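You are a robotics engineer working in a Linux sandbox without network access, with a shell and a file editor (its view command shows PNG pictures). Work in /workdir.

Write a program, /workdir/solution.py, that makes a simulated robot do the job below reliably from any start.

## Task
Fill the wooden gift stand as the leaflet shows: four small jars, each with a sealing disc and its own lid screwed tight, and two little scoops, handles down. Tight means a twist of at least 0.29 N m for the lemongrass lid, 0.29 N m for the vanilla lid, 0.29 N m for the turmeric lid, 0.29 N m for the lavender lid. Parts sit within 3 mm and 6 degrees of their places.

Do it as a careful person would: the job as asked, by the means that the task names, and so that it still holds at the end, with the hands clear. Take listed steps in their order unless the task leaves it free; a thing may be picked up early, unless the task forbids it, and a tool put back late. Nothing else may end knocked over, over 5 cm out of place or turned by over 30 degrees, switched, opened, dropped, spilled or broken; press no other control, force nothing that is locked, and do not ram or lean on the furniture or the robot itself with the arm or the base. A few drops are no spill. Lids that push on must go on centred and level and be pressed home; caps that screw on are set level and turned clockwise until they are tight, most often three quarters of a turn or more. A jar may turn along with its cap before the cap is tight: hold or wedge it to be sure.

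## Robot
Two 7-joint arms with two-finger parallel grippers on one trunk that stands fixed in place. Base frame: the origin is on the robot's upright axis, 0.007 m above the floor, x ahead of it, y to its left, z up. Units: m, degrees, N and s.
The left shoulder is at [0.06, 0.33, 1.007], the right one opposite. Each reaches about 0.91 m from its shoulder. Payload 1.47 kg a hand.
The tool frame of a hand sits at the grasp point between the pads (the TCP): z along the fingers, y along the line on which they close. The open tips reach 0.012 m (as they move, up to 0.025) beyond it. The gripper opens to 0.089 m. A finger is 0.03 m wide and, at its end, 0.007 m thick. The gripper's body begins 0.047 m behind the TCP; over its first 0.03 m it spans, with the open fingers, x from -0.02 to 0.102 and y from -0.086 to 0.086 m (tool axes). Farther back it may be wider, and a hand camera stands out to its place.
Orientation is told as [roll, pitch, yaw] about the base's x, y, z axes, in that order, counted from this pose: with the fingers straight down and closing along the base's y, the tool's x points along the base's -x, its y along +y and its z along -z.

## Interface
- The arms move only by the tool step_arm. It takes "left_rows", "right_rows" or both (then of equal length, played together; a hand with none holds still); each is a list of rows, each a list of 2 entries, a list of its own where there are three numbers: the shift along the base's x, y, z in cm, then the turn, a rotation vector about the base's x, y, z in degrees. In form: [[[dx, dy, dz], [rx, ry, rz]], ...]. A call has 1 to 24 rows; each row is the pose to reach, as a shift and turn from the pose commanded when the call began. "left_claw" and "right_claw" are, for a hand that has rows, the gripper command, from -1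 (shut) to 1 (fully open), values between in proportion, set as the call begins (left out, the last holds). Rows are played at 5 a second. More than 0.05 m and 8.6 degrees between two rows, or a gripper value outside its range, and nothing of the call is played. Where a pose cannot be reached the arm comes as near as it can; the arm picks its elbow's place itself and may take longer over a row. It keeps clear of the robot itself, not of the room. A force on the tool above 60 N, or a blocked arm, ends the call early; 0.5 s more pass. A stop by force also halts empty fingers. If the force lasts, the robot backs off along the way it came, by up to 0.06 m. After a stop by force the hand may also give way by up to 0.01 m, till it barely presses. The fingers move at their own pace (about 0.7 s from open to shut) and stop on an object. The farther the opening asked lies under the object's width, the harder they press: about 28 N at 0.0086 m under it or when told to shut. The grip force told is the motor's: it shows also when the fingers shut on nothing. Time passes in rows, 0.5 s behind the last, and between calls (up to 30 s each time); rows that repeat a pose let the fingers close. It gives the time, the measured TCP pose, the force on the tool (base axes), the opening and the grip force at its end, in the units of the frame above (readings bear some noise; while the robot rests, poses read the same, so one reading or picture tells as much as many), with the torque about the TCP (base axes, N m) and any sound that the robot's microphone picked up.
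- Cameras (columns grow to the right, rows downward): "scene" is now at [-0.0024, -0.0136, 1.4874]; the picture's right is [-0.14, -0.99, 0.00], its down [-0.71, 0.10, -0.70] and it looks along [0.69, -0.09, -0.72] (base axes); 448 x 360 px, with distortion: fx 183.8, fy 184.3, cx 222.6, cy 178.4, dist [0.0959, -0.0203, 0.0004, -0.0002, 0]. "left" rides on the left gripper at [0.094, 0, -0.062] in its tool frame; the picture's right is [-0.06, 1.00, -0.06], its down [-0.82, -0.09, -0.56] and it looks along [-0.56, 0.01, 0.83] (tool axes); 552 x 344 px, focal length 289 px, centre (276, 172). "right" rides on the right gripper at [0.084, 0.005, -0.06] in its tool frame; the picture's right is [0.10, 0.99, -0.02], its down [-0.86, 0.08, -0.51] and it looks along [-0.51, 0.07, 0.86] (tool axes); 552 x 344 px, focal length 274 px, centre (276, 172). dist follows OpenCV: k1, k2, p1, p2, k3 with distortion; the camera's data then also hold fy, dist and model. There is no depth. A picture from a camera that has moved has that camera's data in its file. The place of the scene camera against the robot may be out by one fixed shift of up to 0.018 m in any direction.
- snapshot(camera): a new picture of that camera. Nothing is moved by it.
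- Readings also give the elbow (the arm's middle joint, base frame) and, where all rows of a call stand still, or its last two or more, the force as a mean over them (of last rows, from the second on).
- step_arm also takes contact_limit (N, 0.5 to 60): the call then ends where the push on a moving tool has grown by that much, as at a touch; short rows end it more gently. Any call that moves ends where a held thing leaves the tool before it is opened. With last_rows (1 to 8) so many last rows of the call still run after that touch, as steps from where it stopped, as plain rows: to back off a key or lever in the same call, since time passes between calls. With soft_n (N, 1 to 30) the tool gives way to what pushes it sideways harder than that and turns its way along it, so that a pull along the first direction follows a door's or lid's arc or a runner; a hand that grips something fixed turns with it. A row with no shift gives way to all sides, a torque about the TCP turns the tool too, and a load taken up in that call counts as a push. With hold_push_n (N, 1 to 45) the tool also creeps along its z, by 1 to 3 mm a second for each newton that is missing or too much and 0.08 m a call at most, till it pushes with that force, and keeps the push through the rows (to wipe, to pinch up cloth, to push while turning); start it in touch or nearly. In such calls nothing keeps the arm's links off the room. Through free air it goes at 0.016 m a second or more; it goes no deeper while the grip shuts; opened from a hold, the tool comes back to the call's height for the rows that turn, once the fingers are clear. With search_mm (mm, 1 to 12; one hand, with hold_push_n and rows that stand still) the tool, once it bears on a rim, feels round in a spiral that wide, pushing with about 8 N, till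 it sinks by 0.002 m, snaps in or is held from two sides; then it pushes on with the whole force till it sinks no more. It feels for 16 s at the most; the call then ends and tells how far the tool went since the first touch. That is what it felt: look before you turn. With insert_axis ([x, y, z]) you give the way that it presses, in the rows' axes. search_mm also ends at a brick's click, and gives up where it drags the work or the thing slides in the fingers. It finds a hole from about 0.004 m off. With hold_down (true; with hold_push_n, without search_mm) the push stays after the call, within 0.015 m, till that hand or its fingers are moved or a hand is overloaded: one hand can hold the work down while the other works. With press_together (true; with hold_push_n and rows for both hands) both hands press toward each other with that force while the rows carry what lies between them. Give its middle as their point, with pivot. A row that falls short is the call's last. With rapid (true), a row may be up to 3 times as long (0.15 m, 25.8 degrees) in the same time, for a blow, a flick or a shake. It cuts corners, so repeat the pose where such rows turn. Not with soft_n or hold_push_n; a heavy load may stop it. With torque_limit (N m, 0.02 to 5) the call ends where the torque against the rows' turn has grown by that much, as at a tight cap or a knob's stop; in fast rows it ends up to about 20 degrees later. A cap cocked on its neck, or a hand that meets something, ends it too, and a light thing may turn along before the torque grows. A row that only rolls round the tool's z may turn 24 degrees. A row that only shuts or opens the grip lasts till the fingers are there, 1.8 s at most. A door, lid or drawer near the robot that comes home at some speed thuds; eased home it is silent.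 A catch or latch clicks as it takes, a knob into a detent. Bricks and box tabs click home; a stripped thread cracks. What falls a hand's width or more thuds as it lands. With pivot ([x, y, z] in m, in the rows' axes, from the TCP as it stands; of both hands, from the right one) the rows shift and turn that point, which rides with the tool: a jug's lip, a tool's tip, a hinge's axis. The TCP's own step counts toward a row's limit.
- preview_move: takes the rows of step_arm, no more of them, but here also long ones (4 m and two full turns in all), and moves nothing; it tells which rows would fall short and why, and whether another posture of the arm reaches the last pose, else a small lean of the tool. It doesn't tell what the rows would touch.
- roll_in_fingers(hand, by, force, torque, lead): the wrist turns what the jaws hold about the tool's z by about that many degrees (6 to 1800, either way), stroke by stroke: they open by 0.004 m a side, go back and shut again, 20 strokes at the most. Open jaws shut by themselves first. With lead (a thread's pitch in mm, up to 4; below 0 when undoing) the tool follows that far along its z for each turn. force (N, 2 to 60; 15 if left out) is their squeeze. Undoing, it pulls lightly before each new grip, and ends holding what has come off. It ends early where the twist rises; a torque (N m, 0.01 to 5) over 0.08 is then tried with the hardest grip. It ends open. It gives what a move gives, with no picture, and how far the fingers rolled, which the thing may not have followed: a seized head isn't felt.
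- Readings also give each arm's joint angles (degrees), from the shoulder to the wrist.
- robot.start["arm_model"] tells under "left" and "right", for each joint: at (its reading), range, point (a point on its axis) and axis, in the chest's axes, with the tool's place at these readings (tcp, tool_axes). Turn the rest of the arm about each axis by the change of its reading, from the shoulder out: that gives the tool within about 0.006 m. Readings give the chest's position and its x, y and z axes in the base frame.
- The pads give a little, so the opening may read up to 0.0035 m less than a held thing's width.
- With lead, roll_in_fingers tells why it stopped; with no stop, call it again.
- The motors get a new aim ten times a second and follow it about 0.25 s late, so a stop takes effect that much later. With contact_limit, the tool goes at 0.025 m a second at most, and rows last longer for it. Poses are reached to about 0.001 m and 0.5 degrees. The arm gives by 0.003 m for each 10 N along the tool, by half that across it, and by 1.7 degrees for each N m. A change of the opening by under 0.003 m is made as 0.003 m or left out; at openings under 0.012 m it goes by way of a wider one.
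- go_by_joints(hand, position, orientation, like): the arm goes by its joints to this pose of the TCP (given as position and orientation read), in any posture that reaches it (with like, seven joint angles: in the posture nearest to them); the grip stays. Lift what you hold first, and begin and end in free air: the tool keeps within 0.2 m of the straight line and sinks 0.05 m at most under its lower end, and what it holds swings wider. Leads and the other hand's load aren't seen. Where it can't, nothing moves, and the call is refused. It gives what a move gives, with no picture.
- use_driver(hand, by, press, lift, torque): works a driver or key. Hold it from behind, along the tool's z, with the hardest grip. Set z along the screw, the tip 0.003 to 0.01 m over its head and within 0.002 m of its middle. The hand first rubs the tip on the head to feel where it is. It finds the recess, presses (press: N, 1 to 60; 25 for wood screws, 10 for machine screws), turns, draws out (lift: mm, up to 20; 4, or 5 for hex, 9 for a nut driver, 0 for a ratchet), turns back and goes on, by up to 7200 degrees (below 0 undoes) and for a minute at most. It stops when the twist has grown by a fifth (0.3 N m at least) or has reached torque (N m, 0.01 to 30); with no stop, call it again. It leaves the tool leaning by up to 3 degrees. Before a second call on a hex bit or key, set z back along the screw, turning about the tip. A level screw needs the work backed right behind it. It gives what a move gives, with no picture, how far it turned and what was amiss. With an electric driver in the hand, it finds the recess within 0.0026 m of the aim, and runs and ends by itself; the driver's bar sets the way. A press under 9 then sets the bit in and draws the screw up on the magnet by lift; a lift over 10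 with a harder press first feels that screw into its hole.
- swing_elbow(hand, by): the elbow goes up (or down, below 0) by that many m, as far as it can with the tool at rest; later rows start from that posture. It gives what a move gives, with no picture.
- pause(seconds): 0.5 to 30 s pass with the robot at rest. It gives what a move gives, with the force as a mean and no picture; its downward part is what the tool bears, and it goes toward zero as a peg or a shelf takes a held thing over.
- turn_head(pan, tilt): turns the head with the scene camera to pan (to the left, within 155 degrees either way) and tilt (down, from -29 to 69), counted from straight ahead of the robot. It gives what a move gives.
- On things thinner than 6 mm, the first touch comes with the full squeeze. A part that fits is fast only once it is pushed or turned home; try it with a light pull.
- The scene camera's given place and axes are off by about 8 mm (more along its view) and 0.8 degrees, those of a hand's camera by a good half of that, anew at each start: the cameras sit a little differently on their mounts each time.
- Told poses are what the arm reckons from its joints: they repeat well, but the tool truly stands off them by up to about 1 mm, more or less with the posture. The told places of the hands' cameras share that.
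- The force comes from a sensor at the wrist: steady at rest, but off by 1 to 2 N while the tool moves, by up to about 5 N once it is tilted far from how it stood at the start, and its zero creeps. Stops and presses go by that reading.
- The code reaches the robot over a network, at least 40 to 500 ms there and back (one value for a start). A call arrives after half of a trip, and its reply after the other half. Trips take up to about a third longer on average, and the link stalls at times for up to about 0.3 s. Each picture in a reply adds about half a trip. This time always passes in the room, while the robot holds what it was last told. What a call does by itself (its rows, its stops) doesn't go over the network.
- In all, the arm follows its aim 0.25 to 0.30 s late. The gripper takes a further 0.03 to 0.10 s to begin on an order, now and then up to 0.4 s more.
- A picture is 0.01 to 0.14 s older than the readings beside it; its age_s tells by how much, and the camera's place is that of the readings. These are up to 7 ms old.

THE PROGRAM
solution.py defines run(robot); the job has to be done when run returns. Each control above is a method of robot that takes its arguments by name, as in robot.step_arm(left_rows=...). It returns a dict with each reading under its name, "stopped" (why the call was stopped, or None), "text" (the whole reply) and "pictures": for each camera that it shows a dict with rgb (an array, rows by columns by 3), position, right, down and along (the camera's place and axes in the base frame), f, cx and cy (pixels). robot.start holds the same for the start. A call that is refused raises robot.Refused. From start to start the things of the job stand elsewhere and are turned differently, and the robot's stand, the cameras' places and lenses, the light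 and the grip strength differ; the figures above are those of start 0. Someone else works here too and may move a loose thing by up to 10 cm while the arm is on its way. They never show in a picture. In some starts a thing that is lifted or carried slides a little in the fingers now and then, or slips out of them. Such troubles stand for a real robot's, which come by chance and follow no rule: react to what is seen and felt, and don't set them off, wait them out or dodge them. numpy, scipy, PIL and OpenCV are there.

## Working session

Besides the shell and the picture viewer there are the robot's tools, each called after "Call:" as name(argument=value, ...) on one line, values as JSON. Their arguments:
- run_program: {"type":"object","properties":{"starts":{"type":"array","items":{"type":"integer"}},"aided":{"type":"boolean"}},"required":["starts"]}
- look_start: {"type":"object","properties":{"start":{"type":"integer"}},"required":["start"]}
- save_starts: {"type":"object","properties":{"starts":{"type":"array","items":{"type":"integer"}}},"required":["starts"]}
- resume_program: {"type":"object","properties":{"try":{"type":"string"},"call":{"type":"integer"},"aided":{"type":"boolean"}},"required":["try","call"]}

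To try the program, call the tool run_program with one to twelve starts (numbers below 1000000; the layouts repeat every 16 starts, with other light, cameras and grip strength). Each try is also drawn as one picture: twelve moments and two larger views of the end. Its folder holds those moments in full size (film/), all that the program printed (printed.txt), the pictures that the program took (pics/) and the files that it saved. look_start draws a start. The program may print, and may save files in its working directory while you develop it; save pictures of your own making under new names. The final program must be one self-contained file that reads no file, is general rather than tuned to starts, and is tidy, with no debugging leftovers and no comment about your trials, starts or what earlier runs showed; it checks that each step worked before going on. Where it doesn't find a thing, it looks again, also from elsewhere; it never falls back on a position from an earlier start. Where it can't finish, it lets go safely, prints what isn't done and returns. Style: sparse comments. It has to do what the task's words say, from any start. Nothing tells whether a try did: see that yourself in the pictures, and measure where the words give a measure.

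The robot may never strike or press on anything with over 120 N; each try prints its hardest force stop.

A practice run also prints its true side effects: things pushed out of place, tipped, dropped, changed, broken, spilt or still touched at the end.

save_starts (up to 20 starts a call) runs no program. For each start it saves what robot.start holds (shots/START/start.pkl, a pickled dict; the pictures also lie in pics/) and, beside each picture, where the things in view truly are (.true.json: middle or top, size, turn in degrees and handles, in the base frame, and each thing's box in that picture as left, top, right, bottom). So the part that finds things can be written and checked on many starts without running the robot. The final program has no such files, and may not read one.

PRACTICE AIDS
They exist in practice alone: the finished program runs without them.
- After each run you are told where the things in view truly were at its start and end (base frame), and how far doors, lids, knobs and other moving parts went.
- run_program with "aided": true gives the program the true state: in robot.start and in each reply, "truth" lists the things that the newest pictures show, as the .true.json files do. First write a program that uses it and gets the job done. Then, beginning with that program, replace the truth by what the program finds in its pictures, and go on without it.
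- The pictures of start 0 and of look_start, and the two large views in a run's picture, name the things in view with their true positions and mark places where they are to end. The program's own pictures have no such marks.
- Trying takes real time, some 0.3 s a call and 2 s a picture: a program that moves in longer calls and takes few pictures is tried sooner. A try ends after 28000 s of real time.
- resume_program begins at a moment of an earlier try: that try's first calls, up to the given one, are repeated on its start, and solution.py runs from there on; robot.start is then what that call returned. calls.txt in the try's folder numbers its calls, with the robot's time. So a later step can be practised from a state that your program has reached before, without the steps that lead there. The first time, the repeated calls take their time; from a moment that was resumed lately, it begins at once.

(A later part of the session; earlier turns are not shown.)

```bash
cd /workdir && cat src/e_job.py
```

```text
class Job:
    def __init__(self, robot):
        readings = dict(robot.start)
        self.arms = {side: Arm(robot, readings, side) for side in SIDES}
        self.room = Room(self.arms)
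        self.palettes = {JAR: dict(SCRUBS), LID: dict(PAINTS)}
        self.ready, self.tight = set(), set()
        self.unsure = True

    @property
    def stand(self):
        return self.room.stand

    # Getting to know the worktop

    def clear_hands(self):
        for arm in self.arms.values():
            if self.stand:
                self.room.park(arm)
                continue
            p, R = arm.pose
            p = np.r_[p[:2], max(p[2], arm.rest[0][2])]
            if arm.move((p, R), (p, arm.unwound()), arm.rest, opening=FULL_OPENING):
                raise Trouble("a hand was stopped on its way to rest")

    def find_stand(self):
        arm = self.arms["right"]
        known = self.stand or Stand(UP * (WORKTOP_GUESS + STAND_HEIGHT), -90.0)
        for x, y in ((0.6, -0.02), (0.6, -0.22), (0.6, 0.15), (0.5, -0.1), (0.7, -0.1), (0.55, -0.4)):
            guess = replace(known, centre=np.array([x, y, known.centre[2]]))
            view = self.room.look_at(arm, guess.centre, 0.42, 10, 30)
            found = view and spot_stand(view, guess, 0.36, known.yaw + np.arange(-90, 90, 2))
            if found:
                self.room.stand = found
                return
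        raise Trouble("the stand is nowhere to be seen")

    def set_up_camera(self, arm):
        facing = arm.bearing_of(self.stand.centre)
        views = [self.room.look_at(arm, self.stand.centre, distance, facing + veer, tilt, spin)
                 for distance, veer, tilt, spin in SETUP_VIEWS]
        views = [view for view in views if view]
        arm.camera_fix, self.room.stand = calibrate(views, self.stand)
        EXTRA[arm.side] = arm.camera_fix; EXTRA["stand"] = (self.stand.centre, self.stand.yaw)  #DBG
        arm.cast = arm.cast + shade(Part(DISC, self.stand.centre), views, 0, 0, 0.015) - WOOD
        EXTRA[arm.side + "cast"] = arm.cast; note("stand", true_err("stand", self.stand.centre))  #DBG
        dots = [shade(self.stand.seat(JAR, site), views, 0, 0, 0.015) for site in POCKETS]
        self.stand.sites = {name: POCKETS[i] for i, name in name_tints(dots, PAINTS).items()}

    def find_leaflet(self):
        arm, views = self.arms["left"], []
        near = self.stand.at(0, 0, -STAND_HEIGHT) + [-0.08, 0.42, 0]
        for back, aside, tilt in ((0.19, -0.02, 45), (0.07, -0.02, 35), (0.12, -0.12, 35), (0.12, 0.1, 35)):
            place = np.r_[near[:2] + [-back, aside], arm.rest[0][2]]
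            lean = min(range(0, 50, 5), key=lambda t: arm.strain((place, attitude(0, t))) + abs(t - tilt) / 10)
            self.room.travel(arm, (place, attitude(0, lean)))
            views.append(arm.look())
            self.room.leaflet = spot_leaflet(views[-2:], near) if len(views) > 1 else None
            if self.room.leaflet:
                note("leaflet", self.room.leaflet)  #DBG
                return
        raise Trouble("the leaflet's easel is nowhere to be seen")

    def look_round(self):
        """Finds the stand and all loose parts, setting up the cameras the first time."""
        self.clear_hands()
        if len(self.ready) == len(SIDES):
            self.find_stand_again(self.arms["right"])
        else:
            self.find_stand()
        for side in ("right", "left"):
            if side not in self.ready:
                self.set_up_camera(self.arms[side])
                self.ready.add(side)
        if not self.room.leaflet:
            self.clear_hands()
            self.find_leaflet()
        for side in ("right", "left"):
            self.survey(side)

    def wanted(self, kind):
        """The flavours, or for scoops the holes, that still lack a part of this kind."""
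        sites = dict(enumerate(HOLES)) if kind is SCOOP else self.stand.sites
        return [name for name, site in sites.items() if (kind, site) not in self.stand.filled]

    def survey(self, side):
        """Finds the loose parts beside the stand, looking farther afield while any is missing."""
        arm, kinds = self.arms[side], SUPPLIES[side]
        outward = 1 if side == "left" else -1
        found = {kind: [] for kind in kinds}
        for ahead, aside in SURVEY_SPOTS:
            centre = self.stand.at(0, 0, -STAND_HEIGHT) + [ahead, outward * aside, 0]
            views = [self.room.look_at(arm, centre + [x, outward * y, 0.03], 0.3, 0, tilt)
                     for x, y, tilt in ((-0.02, 0.04, 38), (0.03, 0, 28), (-0.03, -0.05, 30))]
            views = [view for view in views if view]
            for kind in kinds if len(views) > 1 else ():
                found[kind] += [part for part in spot(kind, views, centre, 0.26)
                                if self.stand.distance(part.at(0.002)) > 0.002
                                and all(gap(part.foot, known.foot) > 1.6 * kind.radius for known in found[kind])]
            if all(len(found[kind]) >= len(self.wanted(kind)) for kind in kinds):
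                break
        self.room.loose = [part for part in self.room.loose if part.kind not in kinds]
        for kind, parts in found.items():
            wanted = self.wanted(kind)
            if len(parts) != len(wanted): note("COUNT", kind, len(parts), len(wanted))  #DBG
            parts = sorted(parts, key=lambda part: -part.support)[:len(wanted)]
            if kind in self.palettes:
                palette = self.palettes[kind]
                for i, name in name_tints([p.tint for p in parts], {n: palette[n] for n in wanted}).items():
                    parts[i].flavour = name
                if len(parts) == len(FLAVOURS):
                    palette.update({part.flavour: part.tint for part in parts})
            for p in parts: note("survey", kind, p.flavour, p.support, true_err(kind, p.foot))  #DBG
            self.room.loose += parts

    def find_stand_again(self, arm):
        known = self.stand
        for ahead, aside in ((0, 0), (0, 0.08), (0, -0.08), (0.06, 0), (-0.06, 0)):
            view = self.room.look_at(arm, known.centre + [ahead - 0.04, aside, 0], 0.33, 0, 30)
            found = view and spot_stand(view, known, 0.27, known.yaw + np.arange(-60, 61, 1.5), 0.45)
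            if found:
                stand, support = refine_stand([view], found, 0.004)
                note("refound", support, true_err("stand", stand.centre))  #DBG
                if support > 0.55:
                    self.room.stand = stand
                    return
        raise Trouble("the stand is no longer to be seen")

    def track_stand(self, view):
        """Brings the stand's place up to date; tells whether it was where it was thought to be."""
        view = copy(view)
        for part in self.stand.parts():
            view.hide(part.outline())
        stand, support = refine_stand([view], self.stand, 0.004)
        note("track", support, np.round(1000 * (stand.centre - self.stand.centre), 1), round(stand.yaw - self.stand.yaw, 1), true_err("stand", stand.centre))  #DBG
        if support > 0.55:
            self.room.stand = stand
        else:
            self.find_stand_again(view.arm)
        return support > 0.55

    # Taking and putting

    def measure(self, part, views):
        """A part, fitted closely and set on the surface that bears it."""
        levels = self.stand.table + np.array([0, BOARD_HEIGHT, STAND_HEIGHT])
        if part.kind is CLOSED_JAR:
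            levels = np.array([self.stand.centre[2] + JAR.seat])
        if part.kind not in (JAR, SCOOP):
            free = refine(part, views, lean=8)
            level = levels[abs(levels - free.foot[2]).argmin()]
            if angle(free.axis, UP) > 4 or abs(level - free.foot[2]) > 0.0025:
                return free
            part, levels = replace(free, foot=free.top - part.kind.height * UP), [level]
        tries = [search(replace(part, foot=np.r_[part.foot[:2], level], axis=UP), views, 0.004) for level in levels]
        tries = [refine(guess, views, 0.0015, height=0) for guess in tries]
        if part.kind is JAR:
            tries = [replace(jar, pattern=filling(views[1], jar)) for jar in tries]
            return max(tries, key=lambda jar: jar.support + find_pattern(views[0], jar, 0.0012).support)
        return max(tries, key=lambda part: part.support)

    def check_load(self, arm):
        """Brings the load's place in the fingers up to date; returns the view past it."""
        arm.feel_load()
        view, load = arm.look(), arm.held()
        seen = follow(load, view)
        if not seen:
            raise Trouble(f"the {load.kind} is not in the fingers as it should be")
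        arm.hold(seen)
        note("load", load.kind, true_err(load.kind, arm.held().foot))  #DBG
        view.hide(seen.outline())
        return view

    def take(self, part, grasp):
        """Closes the fingers on a part, and returns it as it stood."""
        arm, kind = grasp.arm, part.kind
        self.room.park(self.room.other(arm))
        self.room.travel(arm, grasp.viewing(part), kind.opening)
        views = [arm.look()]
        near = refine(search(part, views, 0.005), views, 0.002, height=0, lean=4 * (kind in (DISC, LID)))
        if near.support < 0.45:
            note("near", near.support, true_err(kind, near.foot))  #DBG
            raise Trouble(f"the {kind} is no longer where it was")
        self.room.travel(arm, grasp.over(replace(near, axis=UP)))
        views.append(arm.look())
        exact = self.measure(near, views)
        note("take", kind, near.support, exact.support, round(angle(exact.axis, UP), 1), true_err(kind, exact.foot))  #DBG
        if exact.support < 0.5:
            raise Trouble(f"the {kind} does not lie still")
        arm.move(grasp.over(exact))
        if not arm.move(grasp.on(exact), step=0.005, contact_limit=4):
            arm.grip(kind.squeeze)
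            if abs(arm.opening - 2 * kind.radius) < 0.004:
                arm.hold(exact)
                return exact
        self.let_go(grasp, exact)
        raise Trouble(f"the fingers did not get hold of the {kind}")

    def lift(self, arm, height):
        arm.move(raised(arm.aim, height), step=0.005)
        return self.check_load(arm)

    def aim_at(self, grasp, kind, site):
        """Looks at a site past the load, and returns where the load's foot belongs."""
        arm, base = grasp.arm, {DISC: JAR, LID: DISC}.get(kind)
        for _ in range(3):
            under = self.stand.seat(base, site) if base else Part(DISC, self.stand.at(*site))
            poses = [raised(grasp.viewing(under), lift) for lift in np.arange(0, 0.1, 0.005)]
            self.room.travel(arm, max(poses, key=lambda pose: min(
                self.room.clearance(arm, pose, arm.opening, laden=True), 0.012)))
            view = self.check_load(arm)
            if self.track_stand(view):
                break
        else:
            raise Trouble("the stand does not stay in place")
        foot = self.stand.seat(kind, site).foot
        if base:
            under = refine(self.stand.seat(base, site), [view], 0.0015, height=0)
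            note("under", under.support, np.round(1000 * (under.foot - foot)[:2], 1), true_err(JAR, under.foot))  #DBG
            if under.support < 0.45:
                raise Trouble(f"the {base} is not in its place")
            foot[:2] = under.foot[:2]
        return foot

    def lower(self, arm, foot, R, entry):
        """Sets the load down on foot, feeling round for the way in while it stands on a rim."""
        for shift in PECKS:
            home = arm.bringing(foot + shift, R)
            arm.move(raised(home, arm.aim[0][2] - home[0][2]))
            arm.move(raised(home, -0.006), step=0.002, contact_limit=3)
            short = arm.held().foot[2] - foot[2]
            note("lower", np.round(1000 * shift[:2], 1), round(1000 * short, 1), true_err(arm.load.kind, arm.held().foot))  #DBG
            if short < entry / 2:
                return
            self.lift(arm, 0.004)
        raise Trouble(f"the {arm.load.kind} did not go home")

    def let_go(self, grasp, part):
        arm = grasp.arm
        arm.load = None
        arm.grip(part.kind.opening)
        arm.move(raised(arm.aim, max(grasp.over(part)[0][2] - arm.aim[0][2], 0.005)), step=0.008)

    def put_back(self, grasp, part):
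        arm, R = grasp.arm, attitude(grasp.yaw, grasp.tilt)
        self.room.travel(arm, arm.bringing(part.foot + 0.04 * UP, R))
        arm.move(arm.bringing(part.foot - 0.003 * UP, R), step=0.002, contact_limit=3)
        self.let_go(grasp, arm.held())

    def inspect(self, grasp, kind, site):
        """Makes sure from two views that a part is home."""
        arm = grasp.arm
        views = [arm.look()]
        self.room.travel(arm, grasp.viewing(self.stand.seat(kind, site)))
        views.append(arm.look())
        self.track_stand(views[1])
        seat = self.stand.seat(kind, site)
        rough = search(seat, views, 0.003, (-0.002, 0, 0.002, 0.004), range(0, 360, 15) if kind is SCOOP else [0])
        part = refine(rough, views, 0.002, lean=0 if kind in (JAR, SCOOP) else 5)
        note("inspect", kind, part.support, np.round(1000 * (part.top - seat.top), 1), round(angle(part.axis, UP), 1), true_err(kind, part.foot))  #DBG

    def put(self, grasp, site):
        arm, kind = grasp.arm, grasp.arm.load.kind
        foot, R = self.aim_at(grasp, kind, site) + kind.landing * UP, attitude(grasp.yaw, grasp.tilt)
        self.room.travel(arm, arm.bringing(foot + (kind.entry + SPARE_HEIGHT + 0.008) * UP, R))
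        self.check_load(arm)
        self.lower(arm, foot, R, kind.entry)
        if kind is LID:
            grasp = self.screw_down(grasp)
        self.let_go(grasp, arm.held())
        self.stand.filled.add((kind, site))
        self.inspect(grasp, kind, site)

    def fit_part(self, kind, site, flavour):
        parts = [p for p in self.room.loose if p.kind is kind and p.flavour in (flavour, "")]
        if not parts:
            raise Trouble("it is nowhere to be seen")
        part = min(parts, key=lambda part: gap(part.foot, self.stand.centre))
        take, put = self.room.plan(part, self.stand.seat(kind, site))
        taken = self.take(part, take)
        self.room.loose.remove(part)
        try:
            self.lift(take.arm, 0.025)
            self.put(put, site)
        finally:
            if take.arm.load:
                self.put_back(take, taken)

    # Screwing

    def screw_down(self, grasp):
        """Runs the held lid down its thread, pressing so that the pocket brakes the jar."""
        arm, lid = grasp.arm, replace(grasp.arm.held(), axis=UP)
        burdens = self.room.grasps(arm, lid, grasp.tilt)
        limit = min(max(burdens.get(grasp, 0), 6), 30)
        first = last = grasp.yaw
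        while first - last < 90 and burdens.get(replace(grasp, yaw=last - 10), np.inf) <= limit:
            last -= 10
        while first - last < 90 and burdens.get(replace(grasp, yaw=first + 10), np.inf) <= limit:
            first += 10
        if first == last:
            raise Trouble("there is no room to turn the lid")
        left, stroke, grasp = THREAD_TURN + 40, grasp.yaw - last, replace(grasp, yaw=last)
        while True:
            sink = LID.landing * stroke / (THREAD_TURN + 40)
            lid, left = replace(lid, foot=lid.at(-sink)), left - stroke
            pressed = raised(arm.aim, -0.004)
            arm.play([pressed] * 3 + arc(pressed, lid.foot, -stroke, 7, sink))
            note("stroke", left, arm.read("contact_force"), arm.twist(lid.foot), true_err(LID, lid.foot), true_yaws(lid.foot))  #DBG
            arm.move(raised(arm.aim, 0.004))
            if left <= 0:
                return grasp
            stroke = min(first - last, left)
            self.grip_again(grasp, lid, stroke)

    def grip_again(self, grasp, part, back):
        """Takes a lid anew, so many degrees farther back."""
        arm, pose = grasp.arm, grasp.on(part)
        arm.load = None
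        arm.grip(part.kind.opening)
        arm.play(path(arm.aim, [pose], 0.005) + arc(pose, part.foot, back, 7))
        arm.grip(part.kind.squeeze)
        if abs(arm.opening - 2 * part.kind.radius) > 0.004:
            self.let_go(grasp, part)
            raise Trouble("the fingers lost the lid")
        arm.hold(part)

    def twist(self, grasp, holder, zero):
        """Turns the lid against the other hand until both wrists feel that it is tight."""
        arm, jar = grasp.arm, replace(grasp.arm.held(), axis=UP)
        for _ in range(2 * THREAD_TURN // TWIST_STROKE):
            turned, felt = 0, 0
            while turned < TWIST_STROKE:
                by = min(np.clip((TIGHT_TWIST - felt) / 0.04, 2, 10), TWIST_STROKE - turned)
                arm.play(arc(arm.aim, jar.foot, -by, 2), torque_limit=TIGHT_TWIST)
                arm.play([arm.aim] * 4)
                turned, felt = turned + by, (arm.twist(jar.foot) - holder.twist(jar.foot) - zero) / 2
                note("twist", turned, felt, arm.twist(jar.foot), arm.read("contact_force"), true_yaws(jar.foot))  #DBG
                if felt >= TIGHT_TWIST:
                    return replace(grasp, yaw=grasp.yaw - turned)
            self.grip_again(replace(grasp, yaw=grasp.yaw - turned), jar, turned)
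        raise Trouble("the lid does not come tight")

    def twist_in_both_hands(self, grasp, clasp):
        arm, holder = grasp.arm, clasp.arm
        self.room.travel(holder, clasp.on(arm.held(), 0.07), CLASP_OPENING)
        self.check_load(arm)
        jar = arm.held()
        try:
            if holder.move(clasp.on(jar), step=0.005, contact_limit=4):
                raise Trouble("the second hand met something on its way to the jar")
            holder.play([holder.aim] * 4)
            zero = arm.twist(jar.foot) - holder.twist(jar.foot)
            holder.grip(JAR.squeeze)
            note("clasp", holder.opening, arm.twist(jar.foot) - holder.twist(jar.foot) - zero, arm.read("contact_force"), np.round(1000 * (holder.pose[0] - clasp.on(jar)[0]), 1))  #DBG
            if abs(holder.opening - 2 * JAR.radius) > 0.004:
                raise Trouble("the jar did not come up with its lid")
            return self.twist(grasp, holder, zero)
        finally:
            holder.grip(CLASP_OPENING)
            holder.move(clasp.on(jar, 0.07), step=0.01)

    def tighten(self, site):
        """Lifts a jar by its lid just far enough for the other hand to hold it while the lid is turned."""
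        seat = self.stand.seat(CLOSED_JAR, site)
        grasp, height, clasp = self.room.plan_twist(seat)
        arm, jar = grasp.arm, self.take(seat, grasp)
        try:
            self.lift(arm, 0.008)
            arm.move(arm.bringing(jar.foot + height * UP, arm.aim[1]), step=0.01)
            grasp = self.twist_in_both_hands(grasp, clasp)
            self.check_load(arm)
        finally:
            if arm.load:
                arm.move(arm.bringing(jar.foot + 0.025 * UP, arm.aim[1]), step=0.01)
                self.lower(arm, jar.foot, arm.aim[1], JAR.entry)
                self.let_go(grasp, arm.held())
            self.room.park(clasp.arm)
        self.inspect(grasp, CLOSED_JAR, site)
        self.tight.add(site)

    # The job

    def attempt(self, name, step):
        for _ in range(TRIES):
            checkpoint(self, name)  #DBG
            try:
                if self.unsure:
                    self.look_round()
                self.unsure = False
                return step()
            except Trouble as trouble:
                note("TROUBLE", name, trouble)  #DBG
                print(f"{name}: {trouble}")
                self.unsure = True

    def work(self):
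        self.attempt("looking round", lambda: None)
        for base, kind in ((None, JAR), (JAR, DISC), (DISC, LID)):
            for flavour, site in self.stand.sites.items():
                if (kind, site) not in self.stand.filled and (not base or (base, site) in self.stand.filled):
                    self.attempt(f"{flavour} {kind}", lambda: self.fit_part(kind, site, flavour))
                if (LID, site) in self.stand.filled and site not in self.tight:
                    self.attempt(f"tightening the {flavour} lid", lambda: self.tighten(site))
        for site in HOLES[::-1]:
            if (SCOOP, site) not in self.stand.filled:
                self.attempt("scoop", lambda: self.fit_part(SCOOP, site, ""))
        self.clear_hands()


def run(robot):
    Job(robot).work()
```

```bash
cd /workdir && cat src/b_vision.py src/c_things.py
```

```text
class View:
    """A picture from a hand's camera."""

    def __init__(self, arm, picture):
        self.arm, self.tool = arm, arm.pose
        self.rgb = picture["rgb"].astype(np.float32)
        self.told_place = np.array(picture["position"], float)
        self.told_axes = np.stack([picture["right"], picture["down"], picture["along"]], 1)
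        self.focal, self.centre = picture["f"], np.array([picture["cx"], picture["cy"]])
        self.correct(arm.camera_fix)
        self.free = np.ones(self.rgb.shape[:2], np.uint8)
        for spans in finger_boxes(arm.opening):
            self.hide(self.tool[0] + np.array(list(product(*spans))) @ self.tool[1].T)

    def correct(self, fix):
        self.place = self.told_place + self.told_axes @ fix[:3]
        self.axes = self.told_axes @ turn(fix[3:])

    def hide(self, corners):
        outline = cv2.convexHull(np.round(self.project(corners)).astype(np.int32))
        self.free = self.free.copy()
        cv2.fillConvexPoly(self.free, outline, 0)
        cv2.polylines(self.free, [outline], True, 0, 7)

    def project(self, points):
        local = (points - self.place) @ self.axes
        pixels = self.centre + self.focal * local[..., :2] / np.maximum(local[..., 2:], 0.005)
        return np.clip(pixels, -5000, 5000)

    def pick(self, pixels, image):
        at = pixels.astype(np.float32)
        values = cv2.remap(image, at, None, cv2.INTER_LINEAR, borderMode=cv2.BORDER_REPLICATE)
        return values, cv2.remap(self.free, at, None, cv2.INTER_NEAREST) > 0

    def sample(self, points):
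        """Colours at a grid of points, and which of the points are in view."""
        return self.pick(self.project(points), self.rgb)

    def cross(self, edges):
        """Where short pieces of edge appear, and the way across each."""
        start, end = np.moveaxis(self.project(edges), -2, 0)
        across = (end - start)[..., ::-1] * [1, -1]
        return start, across / (np.linalg.norm(across, axis=-1, keepdims=True) + 1e-9)

    @cached_property
    def grain(self):
        return np.stack(edge_field(self.rgb), -1)

    def match(self, edges):
        """For many outlines at once, how well each piece runs along an edge of the picture."""
        at, across = self.cross(edges)
        grain, seen = self.pick(at, self.grain)
        x, y = across[..., 0], across[..., 1]
        return (grain[..., 0] * (y * y - x * x) + grain[..., 1] * 2 * x * y) * seen, seen

    def trace(self, edges, reach, lit):
        """The picture's edge next to each piece. With lit, only edges that are lighter on the left."""
        at, across = self.cross(edges)
        reach = max(reach * self.focal / np.linalg.norm(edges[:, 0].mean(0) - self.place), 1.2)
        offsets = np.arange(-reach - 2, reach + 2.01, 0.125)
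        colours, seen = self.pick(at[:, None] + across[:, None] * offsets[:, None], self.rgb)
        slope = gaussian_filter1d(8 * colours, 4, axis=1, order=1, mode="nearest")
        slope = gaussian_filter1d(slope, 0.7, axis=0)
        strength = np.linalg.norm(slope, axis=-1)
        crest = (strength >= np.roll(strength, 1, 1)) & (strength > np.roll(strength, -1, 1))
        merit = strength * crest * (abs(offsets) <= reach) * np.exp(-0.5 * (offsets / reach) ** 2)
        if lit:
            merit *= slope.sum(-1) > 0
        good = seen.all(1) & (merit.max(1) > 2)
        return good, (at + across * offsets[merit.argmax(1), None])[good], across[good]


def edge_field(rgb):
    """The doubled direction of the edge at each pixel, of length 1 where it is distinct."""
    log = cv2.GaussianBlur(np.log(rgb + 12), (0, 0), 0.8)
    a, b = np.gradient(log, axis=(0, 1))
    weight = 1 / ((a * a + b * b).sum(-1) + 0.04 ** 2)
    return (a * a - b * b).sum(-1) * weight, 2 * (a * b).sum(-1) * weight


def spokes(axis=UP, count=72):
    turns = np.linspace(0, 2 * np.pi, count, endpoint=False)
    return np.stack([np.cos(turns), np.sin(turns), 0 * turns], 1) @ align(UP, axis).T


def polar(centre, radii, axis=UP):
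    return centre + spokes(axis)[:, None] * np.asarray(radii)[None, :, None]


def colour_of(view, centre, inner, outer, axis=UP):
    colours, seen = view.sample(polar(centre, np.linspace(inner, outer, 6), axis))
    return np.median(colours[seen], 0) if seen.mean() > 0.3 else None


def tint(rgb):
    """Red against green, yellow against blue, and brightness."""
    red, green, blue = np.log(np.asarray(rgb) + 6.0)
    return np.array([red - green, (red + green) / 2 - blue, (red + green) / 2])


class Plan:
    """A view redrawn as from straight above on a level plane, a millimetre to the pixel."""

    def __init__(self, view, centre, half):
        steps = np.arange(-round(half * 1000), round(half * 1000) + 1) / 1000
        x, y = np.meshgrid(steps, steps, indexing="ij")
        self.points = centre + np.stack([x, y, 0 * x], -1)
        colours, seen = view.sample(self.points)
        self.seen = cv2.erode(seen.astype(np.float32), np.ones((3, 3)))
        self.edges = [self.seen * part for part in edge_field(colours)]

    def rings(self, radius, width=0.8):
        """For each pixel, how much of a circle of this radius about it runs along edges."""
        steps = np.arange(-int(radius * 1000) - 4, int(radius * 1000) + 5)
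        x, y = np.meshgrid(steps, steps, indexing="ij")
        band = np.exp(-0.5 * ((np.hypot(x, y) - radius * 1000) / width) ** 2)
        band /= band.sum()
        twice = 2 * np.arctan2(y, x)

        def spread(image, kernel):
            return cv2.filter2D(image, -1, kernel.astype(np.float32), borderType=cv2.BORDER_CONSTANT)

        score = spread(self.edges[0], band * np.cos(twice)) + spread(self.edges[1], band * np.sin(twice))
        return score / np.maximum(spread(self.seen, band), 0.7)

    def peaks(self, score, least, count=20, apart=15):
        score, found = score.copy(), []
        while len(found) < count and score.max() > least:
            i, j = np.unravel_index(score.argmax(), score.shape)
            found.append((float(score[i, j]), self.points[i, j]))
            cv2.circle(score, (int(j), int(i)), apart, 0, -1)
        return found


def circle(centre, radius, count=72):
    """Pieces of edge, each a point and a point just beyond it; the inside is on their left."""
    out = spokes(UP, count)
    return centre + np.stack([out * radius, out * radius + 0.001 * np.cross(UP, out)], 1)


def line(a, b, count):
    points = np.linspace(a, b, count + 2)[1:-1]
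    return np.stack([points, points + 0.001 * unit(b - a)], 1)


def fit(views, outline, slack, reach, lit=False):
    """Shifts a model until its edges lie on those in the views.

    outline(change) gives the edges; slack tells how far each entry of change may be out.
    Returns the change and the share of the edges that was found."""
    slack = np.array(slack, float)
    x = np.zeros(len(slack))

    def misses(x):
        edges = outline(x * slack)
        return np.concatenate([((view.project(edges[good, 0]) - found) * across).sum(1)
                               for view, (good, found, across) in zip(views, traces)])

    for within, spread in ((reach, 1.5), (max(reach * 0.6, 0.0012), 0.7), (0.0012, 0.4)):
        traces = [view.trace(outline(x * slack), within, lit) for view in views]
        if sum(good.sum() for good, _, _ in traces) < 16:
            return x * slack, 0.0
        x = least_squares(lambda x: np.r_[misses(x), 0.4 * x], x, loss="cauchy", f_scale=spread,
                          max_nfev=25).x
    return x * slack, float((abs(misses(x)) < 0.8).sum() / sum(len(good) for good, _, _ in traces))


@dataclass(eq=False)
class Part:
    kind: Kind
    foot: np.ndarray
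    axis: np.ndarray = field(default_factory=UP.copy)
    flavour: str = ""
    yaw: float = 0.0
    support: float = 0.0
    tint: np.ndarray = None
    pattern: np.ndarray = None

    def at(self, height):
        return self.foot + height * self.axis

    @property
    def top(self):
        return self.at(self.kind.height)

    def outline(self):
        return np.concatenate([end + self.kind.radius * spokes(self.axis) for end in (self.foot, self.top)])

    def distance(self, points):
        d = points - self.foot
        along = d @ self.axis
        out = np.sqrt(np.maximum((d * d).sum(-1) - along ** 2, 0)) - self.kind.radius
        over = abs(along - self.kind.height / 2) - self.kind.height / 2
        return np.hypot(np.maximum(out, 0), np.maximum(over, 0)) + np.minimum(np.maximum(out, over), 0)

    def edges(self, count=72):
        """The circles that show from above; a scoop shows the slanted mouth of its bowl."""
        edges = np.concatenate([circle(z * UP, r, count) for z, r in self.kind.circles])
        if self.kind is SCOOP:
            edges = (edges + SCOOP_SLANT * UP * (edges @ heading(self.yaw))[..., None])[:, ::-1]
        return self.foot + edges @ align(UP, self.axis).T


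def refine(part, views, reach=0.003, height=0.006, lean=0.0):
    """The part fitted to its edges, with its height and lean free by about so much."""
    level = part.kind.circles[0][0]

    def changed(d):
        axis = turn([d[3], d[4], 0]) @ part.axis
        return replace(part, foot=part.at(level) + d[:3] - level * axis, axis=axis, yaw=part.yaw + d[5])

    views = [view for view in views if view.sample(part.edges())[1].mean() > 0.5]
    change, support = fit(views, lambda d: changed(d).edges(), (0.02, 0.02, height, lean, lean, 40), reach,
                          lit=part.kind is SCOOP)
    return replace(changed(change), support=support)


def search(part, views, span, rises=(0.0,), yaws=(0.0,)):
    """The part moved to where its edges show best, on a grid about its place."""
    steps = np.arange(-span, span + 1e-6, 0.001)
    shifts = np.array(list(product(steps, steps, rises)))
    found = []
    for yaw in part.yaw + np.array(yaws):
        matches = [view.match(replace(part, yaw=yaw).edges(32) + shifts[:, None, None]) for view in views]
        score = sum(m.mean(1) for m, _ in matches) / np.maximum(sum(s.mean(1) for _, s in matches), 0.6 * len(views))
        found.append(replace(part, foot=part.foot + shifts[score.argmax()], yaw=yaw, support=score.max()))
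    return max(found, key=lambda part: part.support)


def filling(view, jar, half=0.013):
    """The fine pattern of what is in a jar, redrawn as from straight above."""
    steps = PATTERN_STEP * np.arange(-round(half / PATTERN_STEP), round(half / PATTERN_STEP) + 1)
    grid = steps[:, None, None] * heading(jar.yaw) + steps[:, None] * heading(jar.yaw + 90)
    colours, seen = view.sample(jar.at(FILLING_HEIGHT) + grid @ align(UP, jar.axis).T)
    grey = np.log(colours.sum(-1) + 20)
    return np.tanh((cv2.GaussianBlur(grey, (0, 0), 1.3) - cv2.GaussianBlur(grey, (0, 0), 5)) / 0.1) * seen


def find_pattern(view, jar, span):
    """The jar moved sideways to where its pattern shows in this view."""
    score = cv2.matchTemplate(filling(view, jar, 0.013 + span), jar.pattern, cv2.TM_CCOEFF_NORMED)
    x, y = PATTERN_STEP * (np.array(np.unravel_index(score.argmax(), score.shape)) - len(score) // 2)
    return replace(jar, foot=jar.foot + x * heading(jar.yaw) + y * heading(jar.yaw + 90), support=score.max())


def follow(load, view):
    """Where a held part is in the fingers, or None if it does not show there."""
    slides = np.arange(-0.024, 0.0161, 0.001)
    if load.kind is JAR:
        found = max((find_pattern(view, replace(load, foot=load.at(slide)), 0.008) for slide in slides),
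                    key=lambda jar: jar.support)
        note("follow", found.support, np.round(1000 * (found.foot - load.foot), 1))  #DBG
        stayed = gap(found.foot, load.foot) < 0.0015 and abs(found.foot[2] - load.foot[2]) < 0.003
        return None if found.support < 0.38 else load if stayed else found
    lean = 0 if load.kind is DISC else 4
    near = refine(search(load, [view], 0.001), [view], 0.0012, height=0.001)
    found = refine(search(load, [view], 0.008, slides), [view], 0.0012, height=0.003, lean=lean)
    note("follow", near.support, np.round(1000 * (near.foot - load.foot), 1), found.support, np.round(1000 * (found.foot - load.foot), 1), round(angle(found.axis, load.axis), 1))  #DBG
    if max(near.support, found.support) < 0.33:
        return None
    return found if found.support > near.support + 0.15 else load


def shade(part, views, height, inner, outer):
    """The tint of a ring on a part, freed of each camera's cast."""
    colours = [(colour_of(view, part.at(height), inner, outer, part.axis), view) for view in views]
    tints = [tint(colour) - view.arm.cast for colour, view in colours if colour is not None]
    return np.median(tints, 0) if tints else np.full(3, np.nan)


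def tint_of(part, views):
    return shade(part, views, *part.kind.coloured)


def looks_right(part):
    vivid = np.hypot(part.tint[0], part.tint[1] - 0.05)
    return {DISC: vivid < 0.5, LID: vivid > 0.25, SCOOP: part.tint[1] > 0.15}.get(part.kind, True)


def name_tints(tints, palette):
    """Pairs tints with the names of a palette, each name once: {index: name}."""
    names = list(palette)
    costs = [[np.sum((TINT_WEIGHTS * (t - palette[name])) ** 2) for name in names] for t in tints]
    return {i: names[j] for i, j in zip(*linear_sum_assignment(np.reshape(costs, (len(tints), len(names)))))}


def spot(kind, views, centre, half):
    """Upright parts of a kind about centre, up to a board's height above it; the clearest first."""
    total, seen = 0, 0
    for view, (height, radius) in product(views, kind.circles):
        plan = Plan(view, centre + (height + 0.006) * UP, half)
        score = plan.rings(radius, 2.0 if kind is SCOOP else 1.0)
        total, seen = total + maximum_filter(score, 5) * plan.seen, seen + plan.seen
    score = total / np.maximum(seen, 0.6 * len(views) * len(kind.circles))
    found = []
    for _, place in plan.peaks(score, 0.3, 14, round(1000 * kind.radius)):
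        rough = search(Part(kind, flat(place) + centre[2] * UP), views, 0.006,
                       np.linspace(0, BOARD_HEIGHT, 3), range(0, 360, 20) if kind is SCOOP else [0])
        part = refine(rough, views, 0.002, lean=8 if kind in (DISC, LID) else 0)
        part = replace(part, support=(part.support + rough.support) / 2, tint=tint_of(part, views))
        part.dbg = (rough.support, part.tint[0], part.tint[1])  #DBG
        if part.support > kind.clear_enough and looks_right(part):
            found.append(part)
    found.sort(key=lambda part: -part.support)
    return [p for i, p in enumerate(found) if all(gap(p.foot, q.foot) > 1.6 * kind.radius for q in found[:i])]


@dataclass
class Stand:
    centre: np.ndarray
    yaw: float
    sites: dict = field(default_factory=dict)
    filled: set = field(default_factory=set)

    def at(self, x, y, z=0.0):
        return self.centre + x * heading(self.yaw) + y * heading(self.yaw + 90) + z * UP

    @property
    def table(self):
        return self.centre[2] - STAND_HEIGHT

    def seat(self, kind, site):
        """A part as it sits when it is home."""
        return Part(kind, self.at(*site, kind.seat))

    def parts(self):
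        return [self.seat(kind, site) for kind, site in self.filled]

    def distance(self, points):
        local = (points - self.at(0, 0, -STAND_HEIGHT)) @ turn(self.yaw * UP)
        out = abs(local) - [*STAND_HALF, STAND_HEIGHT]
        return np.linalg.norm(np.maximum(out, 0), axis=-1) + np.minimum(out.max(-1), 0)

    def marks(self):
        """The circles that show on it: place on the stand and radius."""
        marks = [((*site, 0), HOLE_RADIUS) for site in HOLES if (SCOOP, site) not in self.filled]
        for site in POCKETS:
            circles = [(-DOT_DEPTH, DOT_RADIUS), (0, POCKET_RADIUS)]
            for kind in (JAR, DISC, LID):
                if (kind, site) in self.filled:
                    circles = [(kind.seat + height, radius) for height, radius in kind.circles]
            marks += [((*site, height), radius) for height, radius in circles]
        return marks

    def edges(self):
        """The edges of the wood itself, on the stand's own axes."""
        corners = [np.r_[STAND_HALF * signs, 0] for signs in ((1, 1), (-1, 1), (-1, -1), (1, -1))]
        sides = [line(corners[i - 1], corners[i], 30) for i in range(4)]
        return np.concatenate(sides + [circle(np.array(at), r, 40) for at, r in self.marks() if at[2] <= 0])


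def spot_stand(view, stand, half, yaws, least=0.55):
    """The stand, slid and turned to where its round marks are in this view."""
    @lru_cache(maxsize=None)
    def rings(height, radius):
        plan = Plan(view, stand.centre + height * UP, half)
        return maximum_filter(plan.rings(radius, 1.0), 5) * plan.seen + 0.3 * (1 - plan.seen)

    marks, best = stand.marks(), None
    for yaw in yaws:
        turned = replace(stand, yaw=yaw)
        score = sum(np.roll(rings(at[2], radius), np.round(1000 * (stand.centre - turned.at(*at))[:2]).astype(int),
                            (0, 1)) for at, radius in marks) / len(marks)
        score = cv2.blur(score, (3, 3))
        if score.max() > least:
            shift = np.array(np.unravel_index(score.argmax(), score.shape)) / 1000 - half
            best, least = replace(turned, centre=stand.centre + flat(shift)), score.max()
    if len(yaws) > 1: note("spot_stand", least)  #DBG
    return best


def refine_stand(views, stand, reach):
    edges = stand.edges()
    change, support = fit(views, lambda d: stand.centre + flat(d) + edges @ turn((stand.yaw + d[2]) * UP).T,
                          (0.01, 0.01, 5), reach)
    moved = replace(stand, centre=stand.centre + flat(change), yaw=stand.yaw + change[2])
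    shown = np.mean([view.sample(moved.centre + edges @ turn(moved.yaw * UP).T)[1] for view in views])
    return moved, support / max(shown, 0.2)


def mark_pixels(view, stand, marks, reach):
    """Where the centres of the stand's round marks appear in a view."""
    found = []
    for mark, radius in marks:
        centre, ring = stand.at(*mark), circle(np.zeros(3), radius)
        (x, y, growth), support = fit([view], lambda d: centre + flat(d) + ring * (1 + d[2]),
                                      (0.02, 0.02, 0.1), reach)
        if support > 0.6 and abs(growth) < 0.04 + 10 * reach:
            found.append((view, mark, view.project(centre + [x, y, 0])))
    return found


def calibrate(views, stand):
    """Solves for the camera's true seat on its hand together with the pose of the empty stand."""
    scale = np.array([0.005] * 3 + [0.6] * 3 + [0.03] * 3 + [5.0])

    def apply(x):
        d = x * scale
        for view in views:
            view.correct(d[:6])
        return replace(stand, centre=stand.centre + d[6:9], yaw=stand.yaw + d[9])

    def misses(x):
        moved = apply(x)
        return np.concatenate([view.project(moved.at(*mark)) - pixel for view, mark, pixel in found])

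    dots = [mark for mark in stand.marks() if mark[1] == DOT_RADIUS]
    found = [m for view in views
             for m in mark_pixels(view, spot_stand(view, stand, 0.15, [stand.yaw]) or stand, dots, 0.004)]
    x = np.zeros(10)
    for _ in range(3):
        if len({id(view) for view, _, _ in found}) < 5:
            raise Trouble("the stand's marks were not seen well enough to set up the camera")
        x = least_squares(lambda x: np.r_[misses(x), 0.3 * x], x, loss="soft_l1", f_scale=0.4).x
        moved = apply(x)
        found = [m for view in views for m in mark_pixels(view, moved, stand.marks(), 0.002)]
    note("calib", len(found), np.round(x * scale, 4), np.median(abs(misses(x))))  #DBG
    if len(found) < 5 * len(views) or np.median(abs(misses(x))) > 0.45:
        raise Trouble("the views of the stand do not agree")
    return (x * scale)[:6], moved


@dataclass
class Leaflet:
    corner: np.ndarray
    yaw: float

    def distance(self, points):
        x, y, z = ((points - self.corner) @ turn(self.yaw * UP)).T
        face = (z * LEAFLET_DEPTH - x * LEAFLET_HEIGHT) / np.hypot(LEAFLET_DEPTH, LEAFLET_HEIGHT)
        profile = np.max([face, x - LEAFLET_DEPTH - 0.01, z - LEAFLET_HEIGHT], 0)
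        side = np.maximum(-y, y - LEAFLET_WIDTH)
        outside = np.hypot(np.maximum(profile, 0), np.maximum(side, 0))
        return outside + np.minimum(np.maximum(profile, side), 0) - 0.004


def spot_leaflet(views, near):
    """A white sheet on an easel, found by its lower and its right border."""
    slope, wide = np.array([LEAFLET_DEPTH, 0, LEAFLET_HEIGHT]), np.array([0, LEAFLET_WIDTH, 0])
    border = np.r_[np.linspace(0.03, 0.6, 10)[:, None] * wide, np.linspace(0.04, 0.9, 14)[:, None] * slope]
    inward = np.r_[[unit(slope)] * 10, [unit(wide)] * 14]
    whites = [np.log(cv2.GaussianBlur(view.rgb.min(-1), (0, 0), 1) + 10) for view in views]
    leaflet = Leaflet(near, 0.0)
    for step, count, yaws in ((0.005, 40, np.arange(-24, 25, 2)), (0.001, 12, np.arange(-3, 3.1, 0.5))):
        steps = step * np.arange(-count, count + 1)
        corners, best = leaflet.corner + np.array(list(product(steps, steps, [0]))), 0.0
        for yaw in leaflet.yaw + yaws:
            score = 0
            for view, white in zip(views, whites):
                (inside, seen), (outside, also) = [
                    view.pick(view.project(corners[:, None] + (border + way * inward) @ turn(yaw * UP).T), white)
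                    for way in (step / 2 + 0.002, -step / 2 - 0.002)]
                score += (np.tanh((inside - outside) / 0.4) * (seen & also)).mean(1) / len(views)
            if score.max() > best:
                leaflet, best = Leaflet(corners[score.argmax()], yaw), score.max()
    return leaflet if best > 0.42 else None
```

```bash
cd /workdir && cat dev/hooks.py dev/c.sh dev/odd.py dev/off.py dev/scenes.py build.sh dev/tile.py; ls runs | tail -12; ls runs/016_start1
```

```text
# ---------------------------------------------------------------- development only
import pickle, time, traceback
np.set_printoptions(precision=4, suppress=True, linewidth=200)
_LOG = open('log.txt', 'w'); _CALLS = open('mycalls.txt', 'w'); _W = None; EXTRA = {}
def note(*a):
    s = ' '.join(f'{x:.4f}' if isinstance(x, (float, np.floating)) else str(x) for x in a)
    for f in (_LOG, _CALLS): f.write(f'[{_W.n if _W else 0}] {s}\n'); f.flush()
class _Wrap:
    def __init__(s, r):
        s.r = r; s.Refused = r.Refused; s.start = dict(r.start); s.truth = s.start.pop('truth', None) or []; s.n = 0; s.state = {k: v for k, v in s.start.items() if k != 'pictures'}; s.pics = []
        s.known = {}
        for t in s.truth: s.known[t['name']] = t
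    def __getattr__(s, name):
        f = getattr(s.r, name)
        def g(**kw):
            o = f(**kw); s.n += 1
            t = o.pop('truth', None)
            if t:
                s.truth = t
                for x in t: s.known[x['name']] = x
            s.state.update({k: v for k, v in o.items() if k not in ('pictures', 'text')})
            if name == 'snapshot':
                p = o['pictures'][kw['camera']]
                s.pics.append(dict(n=s.n, side=kw['camera'], state=dict(s.state), truth=s.truth, pic=dict(p, rgb=cv2.imencode('.png', p['rgb'])[1])))
                _CALLS.write(f'{s.n} snap {kw["camera"]} #{len(s.pics)-1}\n')
            elif name != 'preview_move':
                h = kw.get('hand') or ('left' if 'left_rows' in kw else 'right'); l = s.state
                near = min(s.truth, key=lambda x: np.linalg.norm(np.array(x['centre']) - l[h + '_position'] + [0, 0, .02]), default=None)
                tr = f"{near['name'][-10:]} {near['centre']} y{near['yaw']:.0f} t{near['tilt']}" if near and np.linalg.norm(np.array(near['centre']) - l[h + '_position']) < .08 else ''
                opts = {k: (len(v) if k.endswith('rows') else np.round(v, 3).tolist()) for k, v in kw.items() if k not in ('hand', 'pivot', 'insert_axis')}
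                snd = [x for x in o['text'].split('\n') if not x.startswith(('left', 'right', 'chest', 'head', 'clock', 'stopped'))]
                _CALLS.write(f"{s.n} {l['clock']} {h[0]} {'' if name == 'step_arm' else name} {list(opts.values())} {l[h+'_position']} {l[h+'_orientation']} F{l[h+'_contact_force']} T{l[h+'_wrist_torque'][2]} w{l[h+'_grip_width']}/{l[h+'_gripper_force']} q{[round(q) for q in l[h+'_joint angles']]} {tr} {(o['stopped'] or '')[11:90]} {snd or ''}\n")
                if snd: note('SOUND', snd)
                if o['stopped'] and 'as much as was asked' not in o['stopped']: note('STOP', o['stopped'][:110])
            _CALLS.flush()
            return o
        return g
def true_err(name, foot):
    name = str(name); name = 'jar' if name == 'closed jar' else name
    c = [x for x in (_W.truth if _W else []) if x['name'].endswith(name) and not x['name'].startswith(('glass', 'shea', 'flour'))]
    if not c: return ''
    x = min(c, key=lambda x: gap(x['centre'], foot))
    return f"ERR {np.round(1000*(np.array(foot)-[*x['centre'][:2], x['foot_top_z'][name=='stand']]),1)} t{x['tilt']} {x['name'].replace('small ','')[:4]}"
def true_yaws(foot):
    return ' '.join(f"{x['name'][-3:]}{x['yaw']:.0f}" for x in _W.truth if gap(x['centre'], foot) < .01 and x['name'][-3:] in ('jar', 'lid'))
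KINDS = dict(JAR=JAR, DISC=DISC, LID=LID, CLOSED_JAR=CLOSED_JAR, SCOOP=SCOOP)
class _P(pickle.Pickler):
    def persistent_id(s, o):
        if o is _W: return '_W'
        if isinstance(o, Kind): return next(k for k, v in KINDS.items() if v is o)
        if isinstance(o, type) and globals().get(o.__name__) is o and o.__module__ == Kind.__module__: return o.__name__
class _U(pickle.Unpickler):
    def persistent_load(s, k): return globals()[k]
def checkpoint(job, name):
    note('==', name)
    with open(f'ck_{_W.n}.pkl', 'wb') as f: _P(f).dump((job, EXTRA))
def restore(run, n):
    job, extra = _U(open(f'/workdir/runs/{run}/ck_{n}.pkl', 'rb')).load(); EXTRA.update(extra)
    _W.start = pickle.load(open(f'/workdir/runs/{run}/data.pkl', 'rb'))['start']; _W.n = n
    _W.state.update({k: v for k, v in job.arms['left'].readings.items() if k not in ('pictures', 'text')})
    return job
_run = run
def run(robot):
    global _W
    _W = _Wrap(robot); t = time.time()
    try: (globals().get('dev_run') or _run)(_W)
    except Exception: note('CRASH', traceback.format_exc()); print('CRASH')
    finally:
        note('END real', round(time.time() - t), 'cpu', round(time.process_time()), 'pics', len(_W.pics))
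        pickle.dump(dict(start={k: v for k, v in _W.start.items() if k != 'pictures'}, pics=_W.pics, known=_W.known, extra=globals().get('EXTRA')), open('data.pkl', 'wb'))
#!/bin/bash
# c.sh run first last : compact calls + notes
awk -v a=$2 -v b=$3 '{n=$1; gsub(/[\[\]]/,"",n); if (n+0>=a && n+0<=b) print}' /workdir/runs/$1/mycalls.txt | grep -v -E "SOUND|STOP| snap |${4:-XXXX}" | sed -E 's/^([0-9]+) [0-9.]+ /\1 /; s/ q\[[^]]*\]//; s/\[.(stops|hardest).*//; s/, / /g; s/0\.([0-9])/.\1/g; s/ +/ /g; s/\((left|right) hand\): the//; s/force on the tool changed.*/TOUCH/; s/held thing left.*/LEFT/' | cut -c1-165
import sys,re,glob,numpy as np
def vecs(l): return [np.array(x.split(),float) for x in re.findall(r'\[([-\d. e]+ [-\d. e]+)\]',l)]
for run in sys.argv[2:]:
    print('##',run); L=open(run+'/log.txt').read().split('\n')
    for i,l in enumerate(L):
        w=l.split()
        if len(w)<3 or w[1] not in sys.argv[1].split(','): continue
        v=vecs(l); t=re.search(r' t(\d+) ',l); t=int(t[1]) if t else 0; odd=True
        if w[1]=='load':
            f=vecs(L[i-1]); odd=v and (abs(v[-1]).max()>2.2 or t>2) or (len(f)==1 and abs(f[0]).max()>2.5)
            if odd: l=l+' <'+L[i-1].split('follow')[-1]
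        if w[1]=='take': odd=v and abs(v[-1]).max()>1.8 or t>2
        if w[1]=='inspect': odd=abs(v[0]).max()>2 or t>2 or float(re.findall(r'\d\.\d{4}',l)[0])<.6
        if w[1]=='track': odd=float(w[2])<.6 or abs(v[0]).max()>3
        if odd: print(re.sub(r' +',' ',re.sub(r'(\.\d\d)\d\d',r'\1',l))[:150])
import pickle,sys,glob,importlib,numpy as np,cv2
sys.path.insert(0,'/workdir/dev')
from lib import *
import lib
np.set_printoptions(precision=4,suppress=True,linewidth=200)
class FakeRobot:
    def __init__(s,start): s.start=start
class Data:
        s.path=path; d=s.d=pickle.load(open(path+'/data.pkl','rb')); s.extra=d['extra'] or {}; s.tags=s.extra.get('tags')
        if 'stand' in s.extra: s.stand=Stand(*s.extra['stand'])
        s.truth=d['pics'][0]['truth']; s.known=d['known']
    def view(s,i):
        p=s.d['pics'][i]; a=Arm(FakeRobot(dict(s.d['start'],pictures={p['side']:p['pic']})),dict(p['state']),p['side']); a.camera_fix=s.extra.get(p['side'],np.zeros(6))
        v=View(a,dict(p['pic'],rgb=cv2.imdecode(p['pic']['rgb'],1))); v.i=i; v.n=p['n']; v.truth=p['truth']; return v
    def views(s,pref): return [s.view(i) for i,t in enumerate(s.tags) if t.startswith(pref)]
    def things(s,key): return [x for x in s.truth if key(x['name'])]
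def foot(x): return np.array([*x['centre'][:2],x['foot_top_z'][0]])
def img(v): return np.ascontiguousarray(np.clip(v.rgb,0,255).astype(np.uint8)[...,::-1])
def tile(ims,cols,out,sc=1):
    ims=[cv2.resize(i,None,fx=sc,fy=sc,interpolation=cv2.INTER_CUBIC if sc>1 else cv2.INTER_AREA) for i in ims]
    H=max(i.shape[0] for i in ims);W=max(i.shape[1] for i in ims)
    ims=[np.pad(i,((0,H-i.shape[0]),(0,W-i.shape[1]),(0,0))) for i in ims]
    while len(ims)%cols: ims.append(ims[0]*0)
    cv2.imwrite(out,np.vstack([np.hstack(ims[i:i+cols]) for i in range(0,len(ims),cols)]))
def crop(v,point,half,size,im=None):
    c=v.project(point); r=half*v.focal/np.linalg.norm(point-v.place); k=size/2/r
    M=np.array([[k,0,size/2-k*c[0]],[0,k,size/2-k*c[1]]])
    out=cv2.warpAffine(img(v) if im is None else im,M,(size,size),flags=cv2.INTER_CUBIC)
    return out,(lambda P: (v.project(P)@M[:,:2].T+M[:,2]))
def draw(im,pts,col,closed=True): cv2.polylines(im,[np.round(pts*16).astype(np.int32)],closed,col,1,cv2.LINE_AA,4)
RUNS=['runs/011_start4']+[f'runs/012_start{s}' for s in (0,2,3,5,6,7,9,10,11,12,13,14)]
from off import *
import json
def scene(n):
    st=pickle.load(open(f'/workdir/shots/{n}/start.pkl','rb')); J=Job(FakeRobot(st)); seen={}
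    for f in glob.glob(f'/workdir/shots/{n}/pics/*.true.json'):
        d=json.load(open(f)); d=d if isinstance(d,list) else d.get('things',d)
        for x in d: seen[(x['name'],tuple(x['centre']))]=x
    for x in seen.values():
        nm=x['name']
        if nm=='gift stand': J.room.stand=Stand(np.array([*x['centre'][:2],x['foot_top_z'][1]]),x['yaw'])
        for k in (JAR,DISC,LID,SCOOP):
            if nm.endswith(k.name) and not nm.startswith(('glass','shea','flour')): J.room.loose.append(Part(k,foot(x),yaw=x['yaw'],flavour=next((f for f in FLAVOURS if f in nm),'')))
    J.room.leaflet=Leaflet(J.stand.at(0,0,-STAND_HEIGHT)+[-0.09,0.385,0],0.)
    return J
#!/bin/bash
# build.sh final | build.sh dev [extra.py]
cd /workdir
if [ "$1" = final ]; then cat src/*.py | grep -v '#DBG' > solution.py; else cat src/*.py dev/hooks.py $2 > solution.py; fi
(cat src/*.py; printf '\nEXTRA={}\ndef note(*a): pass\ndef true_err(*a): return ""\ntrue_yaws=checkpoint=true_err\n') > dev/lib.py
python3 -m py_compile solution.py
import sys,cv2,numpy as np
out,sc,cols=sys.argv[1],float(sys.argv[2]),int(sys.argv[3])
ims=[]
for f in sys.argv[4:]:
    im=cv2.imread(f)
    if f.endswith('left.png') or f.endswith('right.png'): im=im[::-1,::-1]
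    im=cv2.resize(np.ascontiguousarray(im),None,fx=sc,fy=sc,interpolation=cv2.INTER_CUBIC if sc>1 else cv2.INTER_AREA)
    cv2.putText(im,f.split('/')[-1][:-4],(3,12),0,0.45,(0,255,255)); ims.append(im)
H=max(i.shape[0] for i in ims);W=max(i.shape[1] for i in ims)
ims=[np.pad(i,((0,H-i.shape[0]),(0,W-i.shape[1]),(0,0))) for i in ims]
while len(ims)%cols: ims.append(ims[0]*0)
cv2.imwrite(out,np.vstack([np.hstack(ims[i:i+cols]) for i in range(0,len(ims),cols)]))
014_start10
014_start4
014_start6
015_start4
016_start0
016_start1
016_start10
016_start2
016_start4
016_start6
016_start8
016_start9
calls.txt
ck_0.pkl
ck_114.pkl
ck_137.pkl
ck_157.pkl
ck_178.pkl
ck_198.pkl
ck_218.pkl
ck_260.pkl
ck_294.pkl
ck_337.pkl
ck_355.pkl
ck_388.pkl
ck_421.pkl
ck_480.pkl
ck_520.pkl
ck_54.pkl
ck_563.pkl
ck_607.pkl
ck_627.pkl
ck_640.pkl
ck_672.pkl
ck_74.pkl
ck_94.pkl
data.pkl
film
film.png
log.txt
mycalls.txt
pics
printed.txt
solution.py
```

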